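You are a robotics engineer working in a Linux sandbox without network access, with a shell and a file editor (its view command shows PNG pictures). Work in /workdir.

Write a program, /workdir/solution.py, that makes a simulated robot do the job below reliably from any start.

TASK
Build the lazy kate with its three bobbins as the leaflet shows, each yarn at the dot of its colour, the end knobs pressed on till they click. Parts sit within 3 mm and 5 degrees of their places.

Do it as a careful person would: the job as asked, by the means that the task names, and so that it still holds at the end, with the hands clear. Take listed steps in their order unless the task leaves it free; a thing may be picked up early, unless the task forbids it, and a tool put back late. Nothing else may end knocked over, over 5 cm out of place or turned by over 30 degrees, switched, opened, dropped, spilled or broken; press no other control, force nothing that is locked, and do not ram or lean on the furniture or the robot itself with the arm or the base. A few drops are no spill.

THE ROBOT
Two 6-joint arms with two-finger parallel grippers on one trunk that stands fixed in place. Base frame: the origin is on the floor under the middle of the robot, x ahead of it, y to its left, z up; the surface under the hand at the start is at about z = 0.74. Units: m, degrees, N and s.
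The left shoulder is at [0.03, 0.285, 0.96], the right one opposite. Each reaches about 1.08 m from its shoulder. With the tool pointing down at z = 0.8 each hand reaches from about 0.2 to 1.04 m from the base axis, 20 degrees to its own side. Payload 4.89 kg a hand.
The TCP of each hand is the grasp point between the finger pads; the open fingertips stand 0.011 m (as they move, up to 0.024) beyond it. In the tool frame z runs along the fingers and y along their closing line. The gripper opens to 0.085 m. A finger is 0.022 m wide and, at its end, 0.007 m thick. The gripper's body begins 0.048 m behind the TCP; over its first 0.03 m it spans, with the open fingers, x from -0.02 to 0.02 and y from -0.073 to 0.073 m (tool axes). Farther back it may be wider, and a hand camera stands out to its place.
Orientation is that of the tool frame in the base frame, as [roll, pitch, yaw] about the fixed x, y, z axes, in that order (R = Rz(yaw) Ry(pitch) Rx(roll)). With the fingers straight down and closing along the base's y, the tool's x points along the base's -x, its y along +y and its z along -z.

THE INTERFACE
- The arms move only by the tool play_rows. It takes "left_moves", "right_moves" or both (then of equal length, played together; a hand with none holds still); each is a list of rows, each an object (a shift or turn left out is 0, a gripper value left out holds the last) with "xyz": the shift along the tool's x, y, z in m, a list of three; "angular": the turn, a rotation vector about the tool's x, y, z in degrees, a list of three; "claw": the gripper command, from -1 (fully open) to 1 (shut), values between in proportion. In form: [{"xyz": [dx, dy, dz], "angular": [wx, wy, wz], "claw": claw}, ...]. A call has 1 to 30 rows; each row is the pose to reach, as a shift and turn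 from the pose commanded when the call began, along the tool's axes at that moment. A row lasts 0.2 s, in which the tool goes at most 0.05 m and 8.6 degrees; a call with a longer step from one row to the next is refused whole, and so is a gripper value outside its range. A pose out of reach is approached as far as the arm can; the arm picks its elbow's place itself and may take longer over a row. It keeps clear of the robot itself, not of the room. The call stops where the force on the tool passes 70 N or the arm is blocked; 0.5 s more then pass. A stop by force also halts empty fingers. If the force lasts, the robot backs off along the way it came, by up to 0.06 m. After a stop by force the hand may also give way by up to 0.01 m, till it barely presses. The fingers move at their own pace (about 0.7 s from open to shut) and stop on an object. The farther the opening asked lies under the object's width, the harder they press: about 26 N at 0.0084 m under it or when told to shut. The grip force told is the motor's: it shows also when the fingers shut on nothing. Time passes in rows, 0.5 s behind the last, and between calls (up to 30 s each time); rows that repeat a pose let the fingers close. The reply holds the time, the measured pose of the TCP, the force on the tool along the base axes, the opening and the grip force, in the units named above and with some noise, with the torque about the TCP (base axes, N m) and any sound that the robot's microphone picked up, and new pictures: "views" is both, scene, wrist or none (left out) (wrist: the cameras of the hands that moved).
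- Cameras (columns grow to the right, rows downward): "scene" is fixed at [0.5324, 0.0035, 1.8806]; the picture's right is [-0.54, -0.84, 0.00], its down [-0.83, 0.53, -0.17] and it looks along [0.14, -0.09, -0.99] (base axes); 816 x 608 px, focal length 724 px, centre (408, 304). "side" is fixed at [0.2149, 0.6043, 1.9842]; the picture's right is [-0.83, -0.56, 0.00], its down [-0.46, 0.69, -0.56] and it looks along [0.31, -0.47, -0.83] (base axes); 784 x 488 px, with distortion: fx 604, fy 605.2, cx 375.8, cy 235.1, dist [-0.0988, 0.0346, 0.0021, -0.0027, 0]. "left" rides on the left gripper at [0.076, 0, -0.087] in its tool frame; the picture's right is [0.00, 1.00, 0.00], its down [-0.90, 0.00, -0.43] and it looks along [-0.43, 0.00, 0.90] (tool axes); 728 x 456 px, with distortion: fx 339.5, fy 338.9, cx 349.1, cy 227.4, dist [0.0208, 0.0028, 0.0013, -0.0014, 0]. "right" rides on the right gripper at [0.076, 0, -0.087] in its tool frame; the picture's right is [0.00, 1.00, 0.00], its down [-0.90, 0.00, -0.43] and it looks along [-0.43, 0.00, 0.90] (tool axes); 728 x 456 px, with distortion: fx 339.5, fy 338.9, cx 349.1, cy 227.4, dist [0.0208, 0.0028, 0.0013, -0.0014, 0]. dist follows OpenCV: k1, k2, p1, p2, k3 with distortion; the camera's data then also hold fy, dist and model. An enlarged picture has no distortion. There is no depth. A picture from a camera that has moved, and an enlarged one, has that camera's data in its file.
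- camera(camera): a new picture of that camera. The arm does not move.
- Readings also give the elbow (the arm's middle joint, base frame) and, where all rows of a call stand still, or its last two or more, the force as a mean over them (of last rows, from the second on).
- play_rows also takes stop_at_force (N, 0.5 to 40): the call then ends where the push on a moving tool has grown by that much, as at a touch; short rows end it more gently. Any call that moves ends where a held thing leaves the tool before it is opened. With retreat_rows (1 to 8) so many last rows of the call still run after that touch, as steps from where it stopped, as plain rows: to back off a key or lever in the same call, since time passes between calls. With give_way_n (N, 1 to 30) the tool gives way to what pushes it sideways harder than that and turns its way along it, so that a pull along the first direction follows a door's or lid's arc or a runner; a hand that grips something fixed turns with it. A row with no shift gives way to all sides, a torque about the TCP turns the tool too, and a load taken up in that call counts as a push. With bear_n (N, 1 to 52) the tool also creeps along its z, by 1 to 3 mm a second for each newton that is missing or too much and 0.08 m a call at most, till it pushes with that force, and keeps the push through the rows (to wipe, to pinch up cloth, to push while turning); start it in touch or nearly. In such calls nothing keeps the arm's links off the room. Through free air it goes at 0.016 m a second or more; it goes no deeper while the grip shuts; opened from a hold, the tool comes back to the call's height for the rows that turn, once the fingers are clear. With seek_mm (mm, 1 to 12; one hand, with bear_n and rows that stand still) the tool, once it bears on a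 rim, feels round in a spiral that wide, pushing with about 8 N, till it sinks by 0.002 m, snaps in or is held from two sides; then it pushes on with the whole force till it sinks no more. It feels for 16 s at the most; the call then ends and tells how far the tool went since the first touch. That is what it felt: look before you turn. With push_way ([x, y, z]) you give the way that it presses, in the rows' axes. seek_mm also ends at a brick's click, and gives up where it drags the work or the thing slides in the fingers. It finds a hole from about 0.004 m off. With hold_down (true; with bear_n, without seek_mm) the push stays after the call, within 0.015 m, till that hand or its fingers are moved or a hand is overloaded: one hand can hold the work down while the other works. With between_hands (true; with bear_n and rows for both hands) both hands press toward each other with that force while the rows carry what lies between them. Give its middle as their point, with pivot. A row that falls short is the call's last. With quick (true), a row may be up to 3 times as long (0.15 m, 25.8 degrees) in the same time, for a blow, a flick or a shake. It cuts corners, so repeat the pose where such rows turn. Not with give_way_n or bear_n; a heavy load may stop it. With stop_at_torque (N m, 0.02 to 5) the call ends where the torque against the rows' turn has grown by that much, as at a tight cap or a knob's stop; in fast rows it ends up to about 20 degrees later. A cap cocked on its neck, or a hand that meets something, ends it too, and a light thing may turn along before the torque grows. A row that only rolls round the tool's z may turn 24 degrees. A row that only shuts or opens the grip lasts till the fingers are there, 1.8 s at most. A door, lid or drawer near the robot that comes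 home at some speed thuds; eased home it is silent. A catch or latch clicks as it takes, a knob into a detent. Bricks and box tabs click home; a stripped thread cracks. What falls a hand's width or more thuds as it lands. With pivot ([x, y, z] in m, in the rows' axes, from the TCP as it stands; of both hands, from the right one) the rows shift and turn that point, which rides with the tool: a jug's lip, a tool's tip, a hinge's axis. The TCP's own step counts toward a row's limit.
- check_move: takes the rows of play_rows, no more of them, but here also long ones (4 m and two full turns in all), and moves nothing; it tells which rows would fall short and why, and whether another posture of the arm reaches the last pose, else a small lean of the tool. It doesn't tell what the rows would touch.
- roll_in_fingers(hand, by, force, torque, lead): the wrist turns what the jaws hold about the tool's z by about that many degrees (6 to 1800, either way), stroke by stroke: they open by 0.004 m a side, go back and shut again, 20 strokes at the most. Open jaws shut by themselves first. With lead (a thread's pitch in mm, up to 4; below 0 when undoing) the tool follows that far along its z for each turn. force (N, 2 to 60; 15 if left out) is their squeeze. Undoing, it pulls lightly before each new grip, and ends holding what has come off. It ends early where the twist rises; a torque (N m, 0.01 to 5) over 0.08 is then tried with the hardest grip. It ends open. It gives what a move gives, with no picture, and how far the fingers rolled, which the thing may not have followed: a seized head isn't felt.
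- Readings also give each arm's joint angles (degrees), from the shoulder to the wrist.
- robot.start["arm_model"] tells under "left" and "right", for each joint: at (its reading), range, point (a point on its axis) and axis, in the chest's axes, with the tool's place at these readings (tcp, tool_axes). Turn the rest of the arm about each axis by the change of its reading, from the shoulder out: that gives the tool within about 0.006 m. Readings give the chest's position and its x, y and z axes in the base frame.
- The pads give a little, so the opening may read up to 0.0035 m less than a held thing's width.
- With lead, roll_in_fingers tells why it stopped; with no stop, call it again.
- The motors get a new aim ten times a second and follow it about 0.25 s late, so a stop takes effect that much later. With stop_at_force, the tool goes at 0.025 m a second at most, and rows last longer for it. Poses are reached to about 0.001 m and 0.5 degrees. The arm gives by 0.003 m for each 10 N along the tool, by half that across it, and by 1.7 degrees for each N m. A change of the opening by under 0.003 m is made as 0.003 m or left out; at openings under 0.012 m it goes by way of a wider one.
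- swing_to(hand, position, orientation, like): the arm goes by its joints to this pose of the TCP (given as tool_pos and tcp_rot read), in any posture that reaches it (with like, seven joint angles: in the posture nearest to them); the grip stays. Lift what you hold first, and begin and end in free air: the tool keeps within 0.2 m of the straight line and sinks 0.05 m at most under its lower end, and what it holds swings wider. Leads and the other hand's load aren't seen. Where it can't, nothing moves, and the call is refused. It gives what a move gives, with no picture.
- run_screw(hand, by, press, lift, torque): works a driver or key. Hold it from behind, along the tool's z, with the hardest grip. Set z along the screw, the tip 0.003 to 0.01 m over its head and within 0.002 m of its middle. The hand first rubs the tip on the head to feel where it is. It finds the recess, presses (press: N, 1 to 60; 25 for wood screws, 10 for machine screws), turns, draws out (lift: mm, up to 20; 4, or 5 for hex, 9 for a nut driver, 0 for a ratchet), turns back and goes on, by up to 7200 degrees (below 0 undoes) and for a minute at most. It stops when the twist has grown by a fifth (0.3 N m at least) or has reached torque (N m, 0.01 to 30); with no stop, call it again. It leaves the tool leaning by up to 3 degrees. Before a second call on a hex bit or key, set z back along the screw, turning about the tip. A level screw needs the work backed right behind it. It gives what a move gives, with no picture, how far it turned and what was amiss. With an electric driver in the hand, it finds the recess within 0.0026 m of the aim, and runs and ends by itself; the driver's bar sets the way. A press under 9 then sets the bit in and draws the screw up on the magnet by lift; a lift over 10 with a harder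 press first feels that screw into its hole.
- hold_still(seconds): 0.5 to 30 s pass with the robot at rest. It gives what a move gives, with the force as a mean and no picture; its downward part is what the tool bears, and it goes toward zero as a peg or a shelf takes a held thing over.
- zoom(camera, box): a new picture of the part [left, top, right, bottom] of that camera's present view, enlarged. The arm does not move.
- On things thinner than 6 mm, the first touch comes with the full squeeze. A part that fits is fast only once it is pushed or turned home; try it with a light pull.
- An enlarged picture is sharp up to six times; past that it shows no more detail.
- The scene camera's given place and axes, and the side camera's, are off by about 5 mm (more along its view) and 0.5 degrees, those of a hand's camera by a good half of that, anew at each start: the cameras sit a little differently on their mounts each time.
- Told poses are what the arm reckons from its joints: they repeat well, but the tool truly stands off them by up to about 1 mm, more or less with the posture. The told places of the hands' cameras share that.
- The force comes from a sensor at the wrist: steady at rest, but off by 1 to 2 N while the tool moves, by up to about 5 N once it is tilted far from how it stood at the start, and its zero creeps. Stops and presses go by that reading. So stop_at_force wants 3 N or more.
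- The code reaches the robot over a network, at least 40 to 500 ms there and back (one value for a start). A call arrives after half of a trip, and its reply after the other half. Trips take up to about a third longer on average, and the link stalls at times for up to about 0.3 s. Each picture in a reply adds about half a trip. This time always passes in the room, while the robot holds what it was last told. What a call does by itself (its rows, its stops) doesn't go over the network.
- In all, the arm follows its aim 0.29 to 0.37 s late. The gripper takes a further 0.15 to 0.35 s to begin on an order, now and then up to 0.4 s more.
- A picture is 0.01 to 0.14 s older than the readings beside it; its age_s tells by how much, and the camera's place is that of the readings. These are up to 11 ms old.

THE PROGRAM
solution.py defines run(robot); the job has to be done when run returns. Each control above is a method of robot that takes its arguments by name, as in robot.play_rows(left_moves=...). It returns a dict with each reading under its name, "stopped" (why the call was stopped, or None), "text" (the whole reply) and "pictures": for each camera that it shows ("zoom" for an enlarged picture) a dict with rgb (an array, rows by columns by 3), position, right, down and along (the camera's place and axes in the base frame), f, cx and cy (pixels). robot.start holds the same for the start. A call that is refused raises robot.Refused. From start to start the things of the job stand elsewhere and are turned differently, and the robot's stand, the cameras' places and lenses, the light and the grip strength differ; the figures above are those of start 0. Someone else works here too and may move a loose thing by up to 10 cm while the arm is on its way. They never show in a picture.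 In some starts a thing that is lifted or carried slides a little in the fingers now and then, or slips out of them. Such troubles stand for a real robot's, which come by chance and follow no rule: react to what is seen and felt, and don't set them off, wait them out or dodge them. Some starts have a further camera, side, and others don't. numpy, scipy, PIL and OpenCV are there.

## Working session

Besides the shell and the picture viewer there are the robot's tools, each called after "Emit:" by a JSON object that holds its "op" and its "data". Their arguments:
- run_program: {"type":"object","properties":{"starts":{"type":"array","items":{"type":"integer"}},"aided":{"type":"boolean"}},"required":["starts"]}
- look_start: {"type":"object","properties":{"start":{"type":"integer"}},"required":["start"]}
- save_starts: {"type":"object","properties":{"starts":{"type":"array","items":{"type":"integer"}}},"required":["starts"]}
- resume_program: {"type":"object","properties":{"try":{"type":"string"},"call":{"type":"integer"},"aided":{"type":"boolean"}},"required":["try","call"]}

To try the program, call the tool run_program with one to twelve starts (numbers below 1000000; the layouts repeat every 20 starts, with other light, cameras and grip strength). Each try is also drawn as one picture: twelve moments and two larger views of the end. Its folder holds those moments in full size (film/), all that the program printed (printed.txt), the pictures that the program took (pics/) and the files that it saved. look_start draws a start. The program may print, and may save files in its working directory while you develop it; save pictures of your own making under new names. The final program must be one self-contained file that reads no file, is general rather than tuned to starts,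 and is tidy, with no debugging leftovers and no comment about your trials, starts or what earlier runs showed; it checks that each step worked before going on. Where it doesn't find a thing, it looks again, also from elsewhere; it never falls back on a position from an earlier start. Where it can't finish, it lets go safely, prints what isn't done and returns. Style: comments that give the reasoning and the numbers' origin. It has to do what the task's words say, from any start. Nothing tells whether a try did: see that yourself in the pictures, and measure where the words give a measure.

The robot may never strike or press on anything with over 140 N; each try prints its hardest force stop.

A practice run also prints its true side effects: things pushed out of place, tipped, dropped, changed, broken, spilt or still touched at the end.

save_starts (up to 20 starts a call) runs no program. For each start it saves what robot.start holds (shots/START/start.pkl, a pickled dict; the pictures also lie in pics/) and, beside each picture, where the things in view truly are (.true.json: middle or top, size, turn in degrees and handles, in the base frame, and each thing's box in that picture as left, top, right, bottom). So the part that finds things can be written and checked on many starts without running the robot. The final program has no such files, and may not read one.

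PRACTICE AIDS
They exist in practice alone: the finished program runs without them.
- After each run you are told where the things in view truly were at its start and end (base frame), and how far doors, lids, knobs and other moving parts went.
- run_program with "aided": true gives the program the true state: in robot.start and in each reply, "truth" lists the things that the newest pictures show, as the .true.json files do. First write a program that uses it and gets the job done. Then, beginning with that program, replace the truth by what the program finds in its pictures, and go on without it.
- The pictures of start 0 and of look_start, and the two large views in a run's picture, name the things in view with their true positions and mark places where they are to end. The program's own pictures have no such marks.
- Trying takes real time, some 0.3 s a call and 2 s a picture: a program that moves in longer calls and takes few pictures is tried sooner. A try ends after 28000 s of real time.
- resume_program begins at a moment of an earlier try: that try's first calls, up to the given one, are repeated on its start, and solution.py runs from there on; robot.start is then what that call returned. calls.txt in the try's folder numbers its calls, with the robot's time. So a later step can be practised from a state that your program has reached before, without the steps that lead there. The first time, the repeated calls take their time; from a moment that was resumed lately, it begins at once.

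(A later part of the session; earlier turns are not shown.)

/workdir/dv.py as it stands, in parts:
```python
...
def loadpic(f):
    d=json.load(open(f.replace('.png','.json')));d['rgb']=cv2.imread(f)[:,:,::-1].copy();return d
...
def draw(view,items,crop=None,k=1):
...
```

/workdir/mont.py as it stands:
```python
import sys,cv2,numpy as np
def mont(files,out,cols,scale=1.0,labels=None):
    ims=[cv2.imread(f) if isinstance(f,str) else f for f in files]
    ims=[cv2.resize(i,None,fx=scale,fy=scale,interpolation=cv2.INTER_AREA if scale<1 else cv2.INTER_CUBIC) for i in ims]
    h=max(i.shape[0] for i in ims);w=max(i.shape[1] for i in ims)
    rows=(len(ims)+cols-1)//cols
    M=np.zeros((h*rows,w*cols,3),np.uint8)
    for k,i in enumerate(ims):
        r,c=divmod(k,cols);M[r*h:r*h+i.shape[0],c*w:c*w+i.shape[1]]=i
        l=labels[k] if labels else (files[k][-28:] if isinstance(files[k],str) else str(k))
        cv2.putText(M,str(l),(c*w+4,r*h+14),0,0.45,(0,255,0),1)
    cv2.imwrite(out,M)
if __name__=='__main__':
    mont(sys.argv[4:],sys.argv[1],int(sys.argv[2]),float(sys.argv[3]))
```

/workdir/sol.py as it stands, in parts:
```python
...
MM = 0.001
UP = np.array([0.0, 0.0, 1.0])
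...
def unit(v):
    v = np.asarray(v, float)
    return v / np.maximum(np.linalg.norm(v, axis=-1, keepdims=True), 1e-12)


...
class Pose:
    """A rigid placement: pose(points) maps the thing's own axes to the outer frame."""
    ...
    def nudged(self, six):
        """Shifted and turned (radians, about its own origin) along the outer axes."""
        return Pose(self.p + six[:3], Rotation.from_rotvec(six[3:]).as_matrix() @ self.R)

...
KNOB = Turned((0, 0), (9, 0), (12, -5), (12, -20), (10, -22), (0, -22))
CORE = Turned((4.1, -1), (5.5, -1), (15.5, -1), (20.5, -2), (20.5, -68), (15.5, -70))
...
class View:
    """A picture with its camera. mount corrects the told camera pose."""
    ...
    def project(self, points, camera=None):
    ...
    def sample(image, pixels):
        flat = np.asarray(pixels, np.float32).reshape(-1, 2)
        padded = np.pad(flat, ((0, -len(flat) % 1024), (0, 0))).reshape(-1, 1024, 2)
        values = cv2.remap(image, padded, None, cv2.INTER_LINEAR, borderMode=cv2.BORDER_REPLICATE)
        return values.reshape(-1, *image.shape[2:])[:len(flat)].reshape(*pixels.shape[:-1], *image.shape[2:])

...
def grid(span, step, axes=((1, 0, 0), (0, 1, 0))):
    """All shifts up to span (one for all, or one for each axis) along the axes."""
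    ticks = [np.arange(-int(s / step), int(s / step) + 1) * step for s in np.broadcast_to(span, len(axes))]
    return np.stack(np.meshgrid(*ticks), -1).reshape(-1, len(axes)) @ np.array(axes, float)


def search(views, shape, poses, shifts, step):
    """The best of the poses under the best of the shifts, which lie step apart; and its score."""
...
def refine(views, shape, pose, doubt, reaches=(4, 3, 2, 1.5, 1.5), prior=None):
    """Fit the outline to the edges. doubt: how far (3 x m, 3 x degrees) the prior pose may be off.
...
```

Emit:
{"op": "run_program", "data": {"starts": [0], "aided": true}}

```text
start 0: the program ran to its end; ended at 767 s after 443 calls; force stops 0; side effects: none; picture: runs/006_start0/film.png
truly, at the start (base frame, m): lazy kate base middle [0.648, -0.033, 0.756], turned -127.0 degrees; steel rod middle [0.648, 0.243, 0.822], turned -98.0 degrees; brake washer middle [0.67, 0.291, 0.772], turned -98.0 degrees; grooved whorl middle [0.618, -0.289, 0.759], turned -87.0 degrees; wound core middle [0.796, -0.367, 0.787], turned -87.0 degrees; bobbin flange middle [0.693, -0.262, 0.757], turned -12.0 degrees; steel rod middle [0.703, 0.235, 0.822], turned -98.0 degrees; brake washer middle [0.739, 0.282, 0.772], turned -98.0 degrees; grooved whorl middle [0.622, -0.376, 0.759], turned -87.0 degrees; wound core middle [0.864, -0.439, 0.775], turned 108.0 degrees; bobbin flange middle [0.712, -0.358, 0.757], turned 138.0 degrees; steel rod middle [0.757, 0.228, 0.822], turned -98.0 degrees; brake washer middle [0.809, 0.272, 0.772], turned -98.0 degrees; grooved whorl middle [0.627, -0.463, 0.759], turned -87.0 degrees; wound core middle [0.769, -0.256, 0.787], turned -138.0 degrees; bobbin flange middle [0.702, -0.474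, 0.757], turned -77.0 degrees
truly, at the end (base frame, m): lazy kate base middle [0.648, -0.033, 0.756], turned -127.0 degrees; steel rod middle [0.711, 0.04, 0.827], turned -95.0 degrees; brake washer middle [0.711, 0.039, 0.777], turned -101.0 degrees; grooved whorl middle [0.711, 0.04, 0.789], turned -85.0 degrees; wound core middle [0.711, 0.04, 0.831], turned -87.0 degrees; bobbin flange middle [0.711, 0.04, 0.871], turned -16.0 degrees; steel rod middle [0.653, -0.036, 0.827], turned -95.0 degrees; brake washer middle [0.653, -0.036, 0.777], turned -104.0 degrees; grooved whorl middle [0.654, -0.036, 0.789], turned -93.0 degrees; wound core middle [0.654, -0.036, 0.831], turned 108.0 degrees; bobbin flange middle [0.596, -0.112, 0.871], turned 135.0 degrees; steel rod middle [0.596, -0.112, 0.827], turned -94.0 degrees; brake washer middle [0.596, -0.112, 0.777], turned -107.0 degrees; grooved whorl middle [0.596, -0.112, 0.789], turned -85.0 degrees; wound core middle [0.596, -0.112, 0.831], turned -138.0 degrees; bobbin flange middle [0.654, -0.036, 0.871], turned -76.0 degrees
405 0.1   
  l 725.4 [0.7871 0.3339 0.7957] e [-1.9  0.6 -2.7] F [ 0.1 -1.2  0.3] w 0.0405 0.1 {'stop_at_force': 10}  
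  l 726.8 [0.7886 0.3333 0.7978] e [-2.2  0.8 -2.3] F [-0.4 -1.5  0.2] w 0.0405 0.1   
  l 728.1 [0.7892 0.3331 0.798 ] e [-2.1  0.3 -2.4] F [ 0.1 -0.6  0.2] w 0.0405 0.0   
  l 729.5 [0.7892 0.3335 0.798 ] e [-1.6  0.8 -2.6] F [ 0.3 -1.3  0.1] w 0.0405 0.1   
  l 730.8 [0.7888 0.3332 0.7983] e [-1.7  0.  -2.6] F [-0.1 -1.1 -0.4] w 0.0405 0.1   
  l 732.6 [0.7888 0.3332 0.7983] e [-1.6  0.1 -2.7] F [-0.3 -1.1 -0.4] w 0.0228 25.1   
  l 737.1 [ 0.6307 -0.1132  0.9635] e [-0.   0.1 -0.8] F [ 0.3 -1.1 -0.3] w 0.0228 26.1   
held 0.38 0.46 [0.1359 0.5252 8.6144] [-0.0067 -0.3189  8.1863] [-0.0265 -0.2299]
tip 0.55 0.76 [ 0.5684 -0.2074  0.0066]
  l 739.5 [ 0.5962 -0.1125  0.9361] e [-1.5  0.5 -0.7] F [ 0.2 -0.9  0. ] w 0.0228 25.4   
  l 741.0 [ 0.5973 -0.1129  0.9366] e [-0.8  1.4 -0.1] F [ 0.3 -1.6 -0.2] w 0.0228 25.5   
  l 742.3 [ 0.5971 -0.1137  0.9362] e [-0.5  0.8  0.4] F [-0.1 -0.6  0.1] w 0.0228 25.5   
  l 743.7 [ 0.5967 -0.1133  0.9358] e [-0.9  0.8 -0.5] F [ 0.3 -1.6 -0.1] w 0.0228 26.1   
  l 745.0 [ 0.597  -0.1133  0.9364] e [-0.6  0.4 -0.2] F [ 0.1 -1.3 -0.1] w 0.0228 25.9   
  l 747.4 [ 0.597  -0.1133  0.9064] e [-0.5  0.3 12.8] F [-0.3 -0.4  1.4] w 0.0228 26.1 {'stop_at_force': 5} stopped in row 7 (left hand): the force on the tool changed by as much as was asked; the c 
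depth 5 13.863371397429546
  l 749.0 [ 0.5965 -0.113   0.8892] e [ 0.3 -0.4 28.1] F [ 0.4 -1.4 -0.5] w 0.0219 25.9 {'stop_at_force': 12} stopped in row 4 (left hand): the force on the tool changed by as much as was asked; the c 
depth 12 15.763371397429559
  l 751.2 [ 0.5968 -0.1134  0.8873] e [ 0.6  0.4 26.8] F [ 0.5 -0.4  0.4] w 0.0219 25.6 {'stop_at_force': 25} stopped in row 6 (left hand): the force on the tool changed by as much as was asked; the c ['heard: snap']
depth 25 18.96337139742954
  l 753.5 [ 0.5974 -0.113   0.8841] e [ 0.3 -0.3 29.9] F [-0.1 -0.5  3.5] w 0.0219 25.9 {'stop_at_force': 35} stopped in row 7 (left hand): the force on the tool changed by as much as was asked; the c 
depth 35 19.063371397429528
  l 755.2 [ 0.5977 -0.1133  0.914 ] e [-1.   0.4 -1.1] F [ 0.  -1.1  1.3] w 0.0405 0.0   
  l 756.7 [ 0.5977 -0.1133  0.974 ] e [-0.8  0.3 -0.5] F [-0.2 -0.8  0.1] w 0.0405 0.0   
  l 760.1 [0.5574 0.0352 0.9496] e [-0.1  1.1 -0.1] F [ 0.9 -0.9 -1.7] w 0.0405 0.0   
  l 766.5 [0.33 0.55 1.12] e [1.1 0.2 1.5] F [-0.6 -1.2  0.2] w 0.0405 0.0
```

```bash
cd /workdir; grep -E "^[^ ]|heard" runs/006_start0/printed.txt | sed -E 's/.*(heard.*)/\1/; s/([0-9]\.[0-9]{2})[0-9]+/\1/g' | cut -c1-110 | tr '\n' ';' | sed 's/==/\n==/g'; cd runs/006_start0/pics; F=($(ls *.png | grep -v ^000)); echo ${#F[@]}; n=${#F[@]}; python ../../../mont.py ../../../v/a.png 4 0.62 ${F[21]} ${F[22]} ${F[23]} ${F[36]} ${F[37]} ${F[51]} ${F[52]} ${F[67]} ${F[81]} ${F[83]} ${F[84]} ${F[87]} ${F[88]} ${F[n-3]} ${F[n-2]} ${F[n-1]}
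```

```text
cal [-2.42  1.52 -2.32] [-0.05  0.10 -0.03] [0.62 0.19   0.12] 0.30;cal [0.09 1.19  2.58] [ 0.12 -0.11 -0.14 ] [ 0.22 -0.20 -0.12] 0.30;('found', 0.45, 0.79) [0.64 0.24 0.89] lean deg [-0.66  0.02];held 0.88 [  0.04  -0.40 -37.21] [ -0.08   0.12 -57.29];depth 29.65;('found', 0.45, 0.64) [0.70 0.23 0.89] lean deg [0.18 0.07];held 0.90 [ -0.04  -0.29 -36.41] [  0.46    0.04 -57.29];depth 28.95;('found', 0.39, 0.84) [0.75 0.22 0.89] lean deg [-0.62 -0.01];held 0.92 [ -0.20  -0.28 -37.06] [  0.25   0.07 -57.29];depth 29.59;
== washer 0;('found', 0.64, 0.31) [0.67   0.29   0.77] lean deg [-0.09 -0.16];held 0.47 0.39 [ 0.10  0.05  16.50] [-2.13  0.11 18.11] [1.07 0.47];tip 0.57 0.79 [-0.66  0.24 -0.02];depth 70.85 left to fall 60.14;
== washer 1;('found', 0.66, 0.82) [0.73 0.28  0.77] lean deg [0.03 0.15];held 0.48 0.4 [-0.23 -0.07 15.89] [-1.58 -0.90  17.35] [0.60 0.01 ];tip 0.49 0.66 [-0.55  0.22 -0.01];depth 70.41 left to fall 60.58;
== washer 2;('found', 0.65, 0.82) [0.80 0.27 0.77 ] lean deg [0.03 0.18];held 0.49 0.42 [-0.31  0.14 15.92 ] [-2.26   -0.41 17.53] [ 1.40 -0.35];tip 0.47 0.71 [-0.63  0.07 -0.02];depth 71.08 left to fall 59.91;
== whorl 0;('found', 0.66, 0.43) [ 0.61  -0.28  0.76] lean deg [0.03 0.12];held 0.59 0.72 [ 0.02 -0.24  7.82] [-0.18 -0.22   8.27] [-0.50  0.06];tip 0.49 0.68 [ 0.11 -0.15 -0.00];depth 66.58 left to fall 55.41;
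== whorl 1;('found', 0.68, 0.62) [ 0.62 -0.37  0.76] lean deg [-0.13 -0.32];held 0.58 0.69 [-0.34 -0.00  8.07] [-0.51 -0.03  8.81 ] [-0.12  0.42];tip 0.51 0.7 [-0.34 -0.28  -0.02];depth 66.42 left to fall 55.57;
== whorl 2;('found', 0.67, 0.52) [ 0.62  -0.46  0.76] lean deg [-0.44 -0.03];held 0.61 0.72 [-0.31  0.11  7.54] [-0.39 -0.52  7.15] [-0.34  0.30];tip 0.5 0.68 [-0.62  0.34 -0.03];depth 64.94 left to fall 57.05;
== core 0;('found', 0.66, 0.42) [ 0.79 -0.36   0.82] lean deg [0.29 0.4 ];held 0.44 0.47 [ 0.04 -0.01 -2.58] [ 2.43 -0.14  -3.63] [-0.61   0.39];tip 0.49 0.68 [ 0.22 -0.36 -0.    ];depth 105.78 left to fall 2.21;
== core 1;('found', 0.61, 0.4) [ 0.86  -0.43  0.80] lean deg [0.31 0.37];held 0.39 0.37 [-0.44 -0.32 -3.00] [ 1.55 -0.57 -3.41] [-0.48  0.26];tip 0.54 0.73 [-0.14    0.07 -0.00];depth 106.70 left to fall 1.29;
== core 2;('found', 0.63, 0.42) [ 0.76 -0.25  0.82] lean deg [ 0.38 -0.06];held 0.47 0.48 [-0.41 -0.13 -2.86] [ 1.47 -0.11 -2.33] [-0.71 -0.03];tip 0.54 0.69 [-0.29  0.03 -0.00];depth 105.27 left to fall 2.72;
== flange 0;('found', 0.77, 0.7) [ 0.69 -0.26  0.76] lean deg [0.23 0.13];held 0.52 0.75 [ 0.33  0.01   11.16] [-0.43 -0.72 10.21] [-0.14 -0.94];tip 0.51 0.67 [ 0.95  0.10 -0.01];depth 37.32 left to fall 0.67;
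== flange 1;('found', 0.74, 0.33) [ 0.70 -0.47   0.76] lean deg [-0.53 -0.32];held 0.52 0.71 [ 0.19 -0.07 12.24] [-0.79 -0.70  12.96] [0.13 0.26];tip 0.53 0.62 [ 1.13  0.62 -0.00];depth 38.38 left to fall -0.38;
== flange 2;('found', 0.78, 0.58) [ 0.71 -0.35  0.76] lean deg [0.02 0.25];held 0.48 0.69 [-0.14 -0.26 11.07] [ 0.13 -0.24 11.38] [-0.08 -0.02];tip 0.55 0.64 [0.63 0.43 0.00];depth 38.41 left to fall -0.41;
== bar;('found', 0.78, 0.97) [0.74 0.39 0.77] lean deg [-0.02  0.02];held 0.6 0.84 [-0.03 -0.49 14.94] [ 1.41  -0.17 13.85] [0.72 0.39];depth 25.20;
== knob;('found', 0.61, 0.29) [0.64  0.35 0.78] lean deg [ 0.09 -0.24];held 0.33 0.4 [ 0.24 -0.35  9.71] [ 1.04 -0.55   7.69] [-0.20 -0.27];tip 0.54 0.72 [0.46 0.53 0.00 ];depth 5 13.47;depth 12 14.57;depth 25 18.47;depth 35 18.37;
== knob;('found', 0.61, 0.29) [0.71 0.34 0.78] lean deg [-0.59 -0.74];held 0.33 0.36 [ 0.12 -0.03 10.02] [-0.45 -0.09 10.09] [ 1.47 -0.90];tip 0.51 0.7 [0.13 0.34  0.00];depth 5 4.86;depth 12 11.46;depth 25 20.76;depth 35 20.76;
== knob;('found', 0.62, 0.31) [0.78 0.33 0.78 ] lean deg [-0.31 -0.73];held 0.38 0.46 [0.13 0.52 8.61] [-0.00 -0.31  8.18] [-0.02 -0.22];tip 0.55 0.76 [ 0.56 -0.20  0.00];depth 5 13.86;depth 12 15.76;heard: snap'];depth 25 18.96;depth 35 19.06;103
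```

View /workdir/v/a.png

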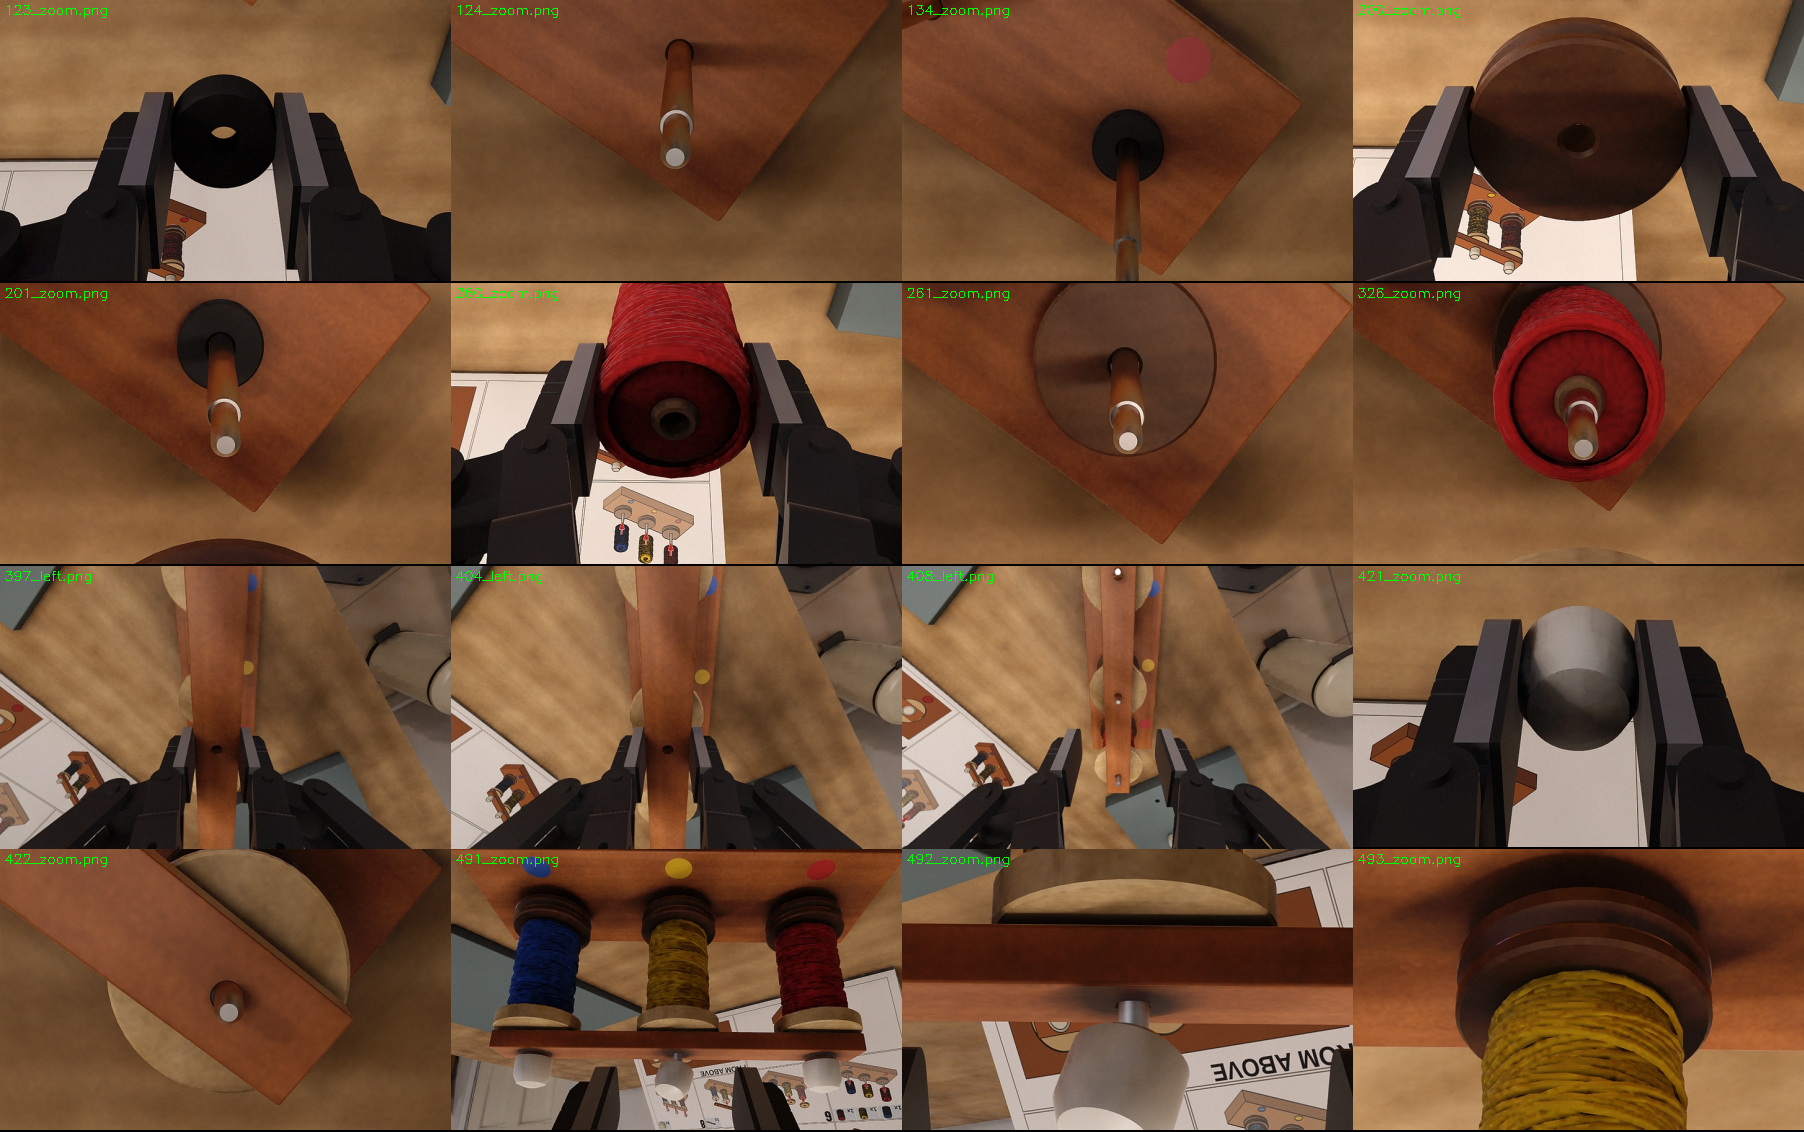

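```bash
cd /workdir
cat > t_prof.py <<'E'
from dv import *
from sol import *
from mont import mont
ML=Pose().nudged(np.r_[np.array([0.09,1.19,2.58])*MM,np.radians([0.12,-0.11,-0.14])]);MR=Pose().nudged(np.r_[np.array([-2.42,1.52,-2.32])*MM,np.radians([-0.05,0.10,-0.03])])
F=[f for f in sorted(glob.glob('runs/006_start0/pics/*.png')) if '000_' not in f]
def V6(i,m): return View(loadpic(F[i]),m)
def V3(n,m): return View(loadpic(f'runs/003_start0/pics/{n}.png'),m)
def side(view,p,half=0.02,res=None,down=0.01):
    """cut through the axis, facing the camera"""
    e=unit(np.cross(UP,view.camera.p-p));g=np.arange(-half,half,half/230);X,Y=np.meshgrid(g,g)
    o=View.sample(view.rgb,view.project(p+X[...,None]*e-(Y[...,None]+down)*UP)).astype(np.uint8)[:,:,::-1].copy()
    for k in range(-40,41):
        i=int(230+k*MM/half*230);L=8 if k%5==0 else 3
        cv2.line(o,(i,230-L),(i,230+L),(0,255,0));cv2.line(o,(230-L,i),(230+L,i),(0,255,0))
    return o
if __name__=='__main__':
    ims=[]
    def big(v,items): 
        im=draw(v,items,25);return cv2.resize(im,None,fx=460/max(im.shape[:2]),fy=460/max(im.shape[:2]),interpolation=cv2.INTER_CUBIC)
    vs=[V6(85,ML),V6(86,ML),V3('010_zoom',ML)]
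    p,sc=search(vs,KNOB,[Pose([0.648,0.354,0.788])],grid(0.004,0.0005,np.eye(3)),0.0005);p,sh=refine(vs,KNOB,p,[.003]*3+[0,0,0]);print(p.p,sc,sh)
    ims+=[big(v,[(KNOB,p)]) for v in vs]+[side(vs[2],p.p)]
    vs=[V6(49,MR),V6(50,MR)]
    p,sc=search(vs,CORE,[Pose([0.796,-0.367,0.822])],grid(0.004,0.0005,np.eye(3)),0.0005);p,sh=refine(vs,CORE,p,[.003]*3+[0,0,0]);print(p.p,sc,sh)
    ims+=[big(v,[(CORE,p)]) for v in vs]
    ims.append(side(V3('047_zoom',MR),np.array([0.769,-0.256,0.822]),0.025,down=0.01))
    ims.append(side(V6(-2,ML),np.array([0.6535,-0.036,0.903]),0.025,down=0.01))
    mont(ims,'v/a.png',4)
E
python t_prof.py
```

```text
[0.6489 0.3536 0.7866] 0.5242336392402649 0.3147183358669281
[ 0.7954 -0.3674  0.8231] 0.5523950457572937 0.4430382549762726
```

View /workdir/v/a.png

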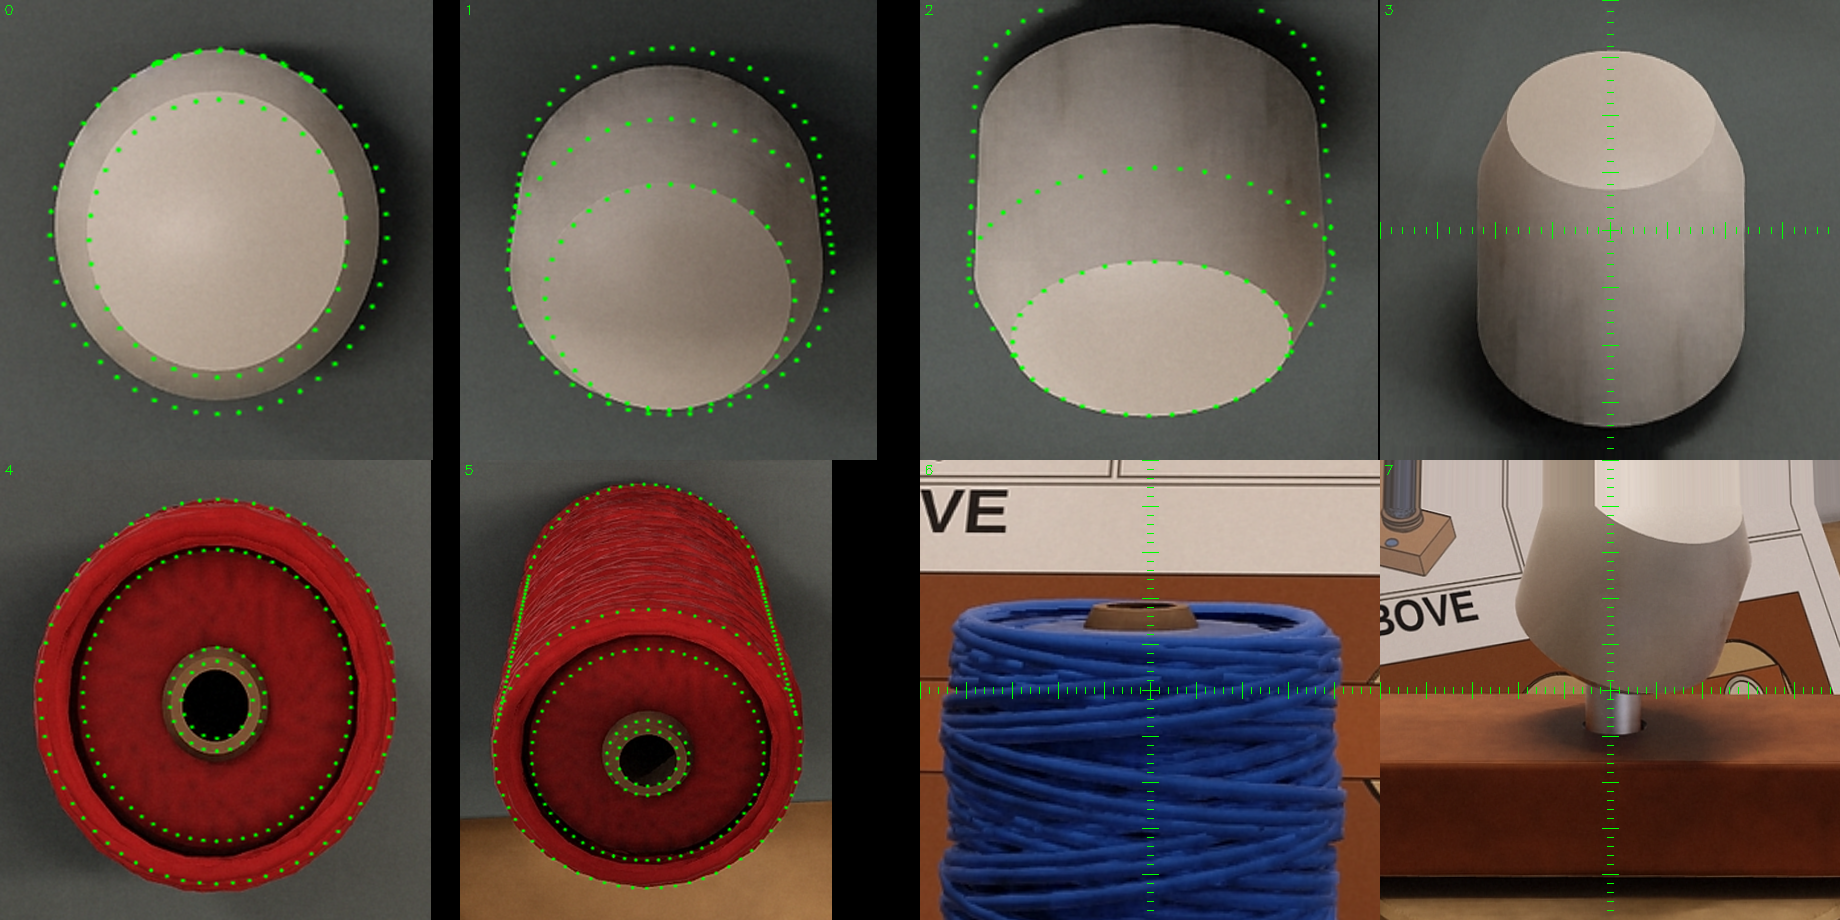

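```bash
cd /workdir && ls -la . src runs && cat build.py
```

```text
.:
total 132
drwxr-xr-x  8 agent agent  4096 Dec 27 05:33 .
drwxr-xr-x 22 root  root   4096 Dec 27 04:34 ..
-rw-r--r--  1 agent agent   287 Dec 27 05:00 build.py
-rw-r--r--  1 agent agent  1947 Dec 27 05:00 dv.py
-rw-r--r--  1 agent agent  2065 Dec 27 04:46 lib0.py
-rw-r--r--  1 agent agent   781 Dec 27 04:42 mont.py
drwxr-xr-x  2 agent agent  4096 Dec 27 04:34 pics
drwxr-xr-x 18 agent agent  4096 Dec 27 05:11 runs
drwxr-xr-x 22 agent agent  4096 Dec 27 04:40 shots
-rw-r--r--  1 agent agent 21113 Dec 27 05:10 sol.py
-rw-r--r--  1 agent agent 28447 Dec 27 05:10 solution.py
drwxr-xr-x  2 agent agent  4096 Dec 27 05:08 src
drwxr-xr-x  3 agent agent  4096 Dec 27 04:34 start0
-rw-r--r--  1 agent agent  2526 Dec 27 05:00 t_cal.py
-rw-r--r--  1 agent agent  1123 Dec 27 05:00 t_conv.py
-rw-r--r--  1 agent agent  1676 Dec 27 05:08 t_dim.py
-rw-r--r--  1 agent agent  1773 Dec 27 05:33 t_prof.py
drwxr-xr-x  2 agent agent  4096 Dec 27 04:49 v
-rw-r--r--  1 agent agent  3585 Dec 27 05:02 x1.py
-rw-r--r--  1 agent agent  6941 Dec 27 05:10 x2.py

runs:
total 72
drwxr-xr-x 18 agent agent 4096 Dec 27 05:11 .
drwxr-xr-x  8 agent agent 4096 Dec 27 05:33 ..
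drwxr-xr-x  4 agent agent 4096 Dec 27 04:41 002_start0
drwxr-xr-x  4 agent agent 4096 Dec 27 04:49 003_start0
drwxr-xr-x  4 agent agent 4096 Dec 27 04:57 004_start1
drwxr-xr-x  4 agent agent 4096 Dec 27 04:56 004_start11
drwxr-xr-x  4 agent agent 4096 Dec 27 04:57 004_start13
drwxr-xr-x  4 agent agent 4096 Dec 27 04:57 004_start17
drwxr-xr-x  4 agent agent 4096 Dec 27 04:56 004_start19
drwxr-xr-x  4 agent agent 4096 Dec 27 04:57 004_start2
drwxr-xr-x  4 agent agent 4096 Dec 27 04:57 004_start3
drwxr-xr-x  4 agent agent 4096 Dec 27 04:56 004_start4
drwxr-xr-x  4 agent agent 4096 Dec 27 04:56 004_start6
drwxr-xr-x  4 agent agent 4096 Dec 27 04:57 004_start7
drwxr-xr-x  4 agent agent 4096 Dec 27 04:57 004_start8
drwxr-xr-x  4 agent agent 4096 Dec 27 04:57 004_start9
drwxr-xr-x  4 agent agent 4096 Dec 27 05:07 005_start0
drwxr-xr-x  4 agent agent 4096 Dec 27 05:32 006_start0

src:
total 44
drwxr-xr-x 2 agent agent 4096 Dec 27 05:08 .
drwxr-xr-x 8 agent agent 4096 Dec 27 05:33 ..
-rw-r--r-- 1 agent agent 1790 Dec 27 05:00 a_head.py
-rw-r--r-- 1 agent agent 5553 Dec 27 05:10 b_shapes.py
-rw-r--r-- 1 agent agent 8651 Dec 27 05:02 c_view.py
-rw-r--r-- 1 agent agent 5119 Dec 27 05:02 e_hand.py
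-rw-r--r-- 1 agent agent  389 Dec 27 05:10 z_log.py
import glob,sys
skip=sys.argv[1:] 
src=''.join(open(f).read() for f in sorted(glob.glob('/workdir/src/[a-y]_*.py')))
open('/workdir/sol.py','w').write(src)
if len(sys.argv)>1: open('/workdir/solution.py','w').write(src+''.join('\n\n'+open(f).read() for f in sys.argv[1:] if f!='final'))
```

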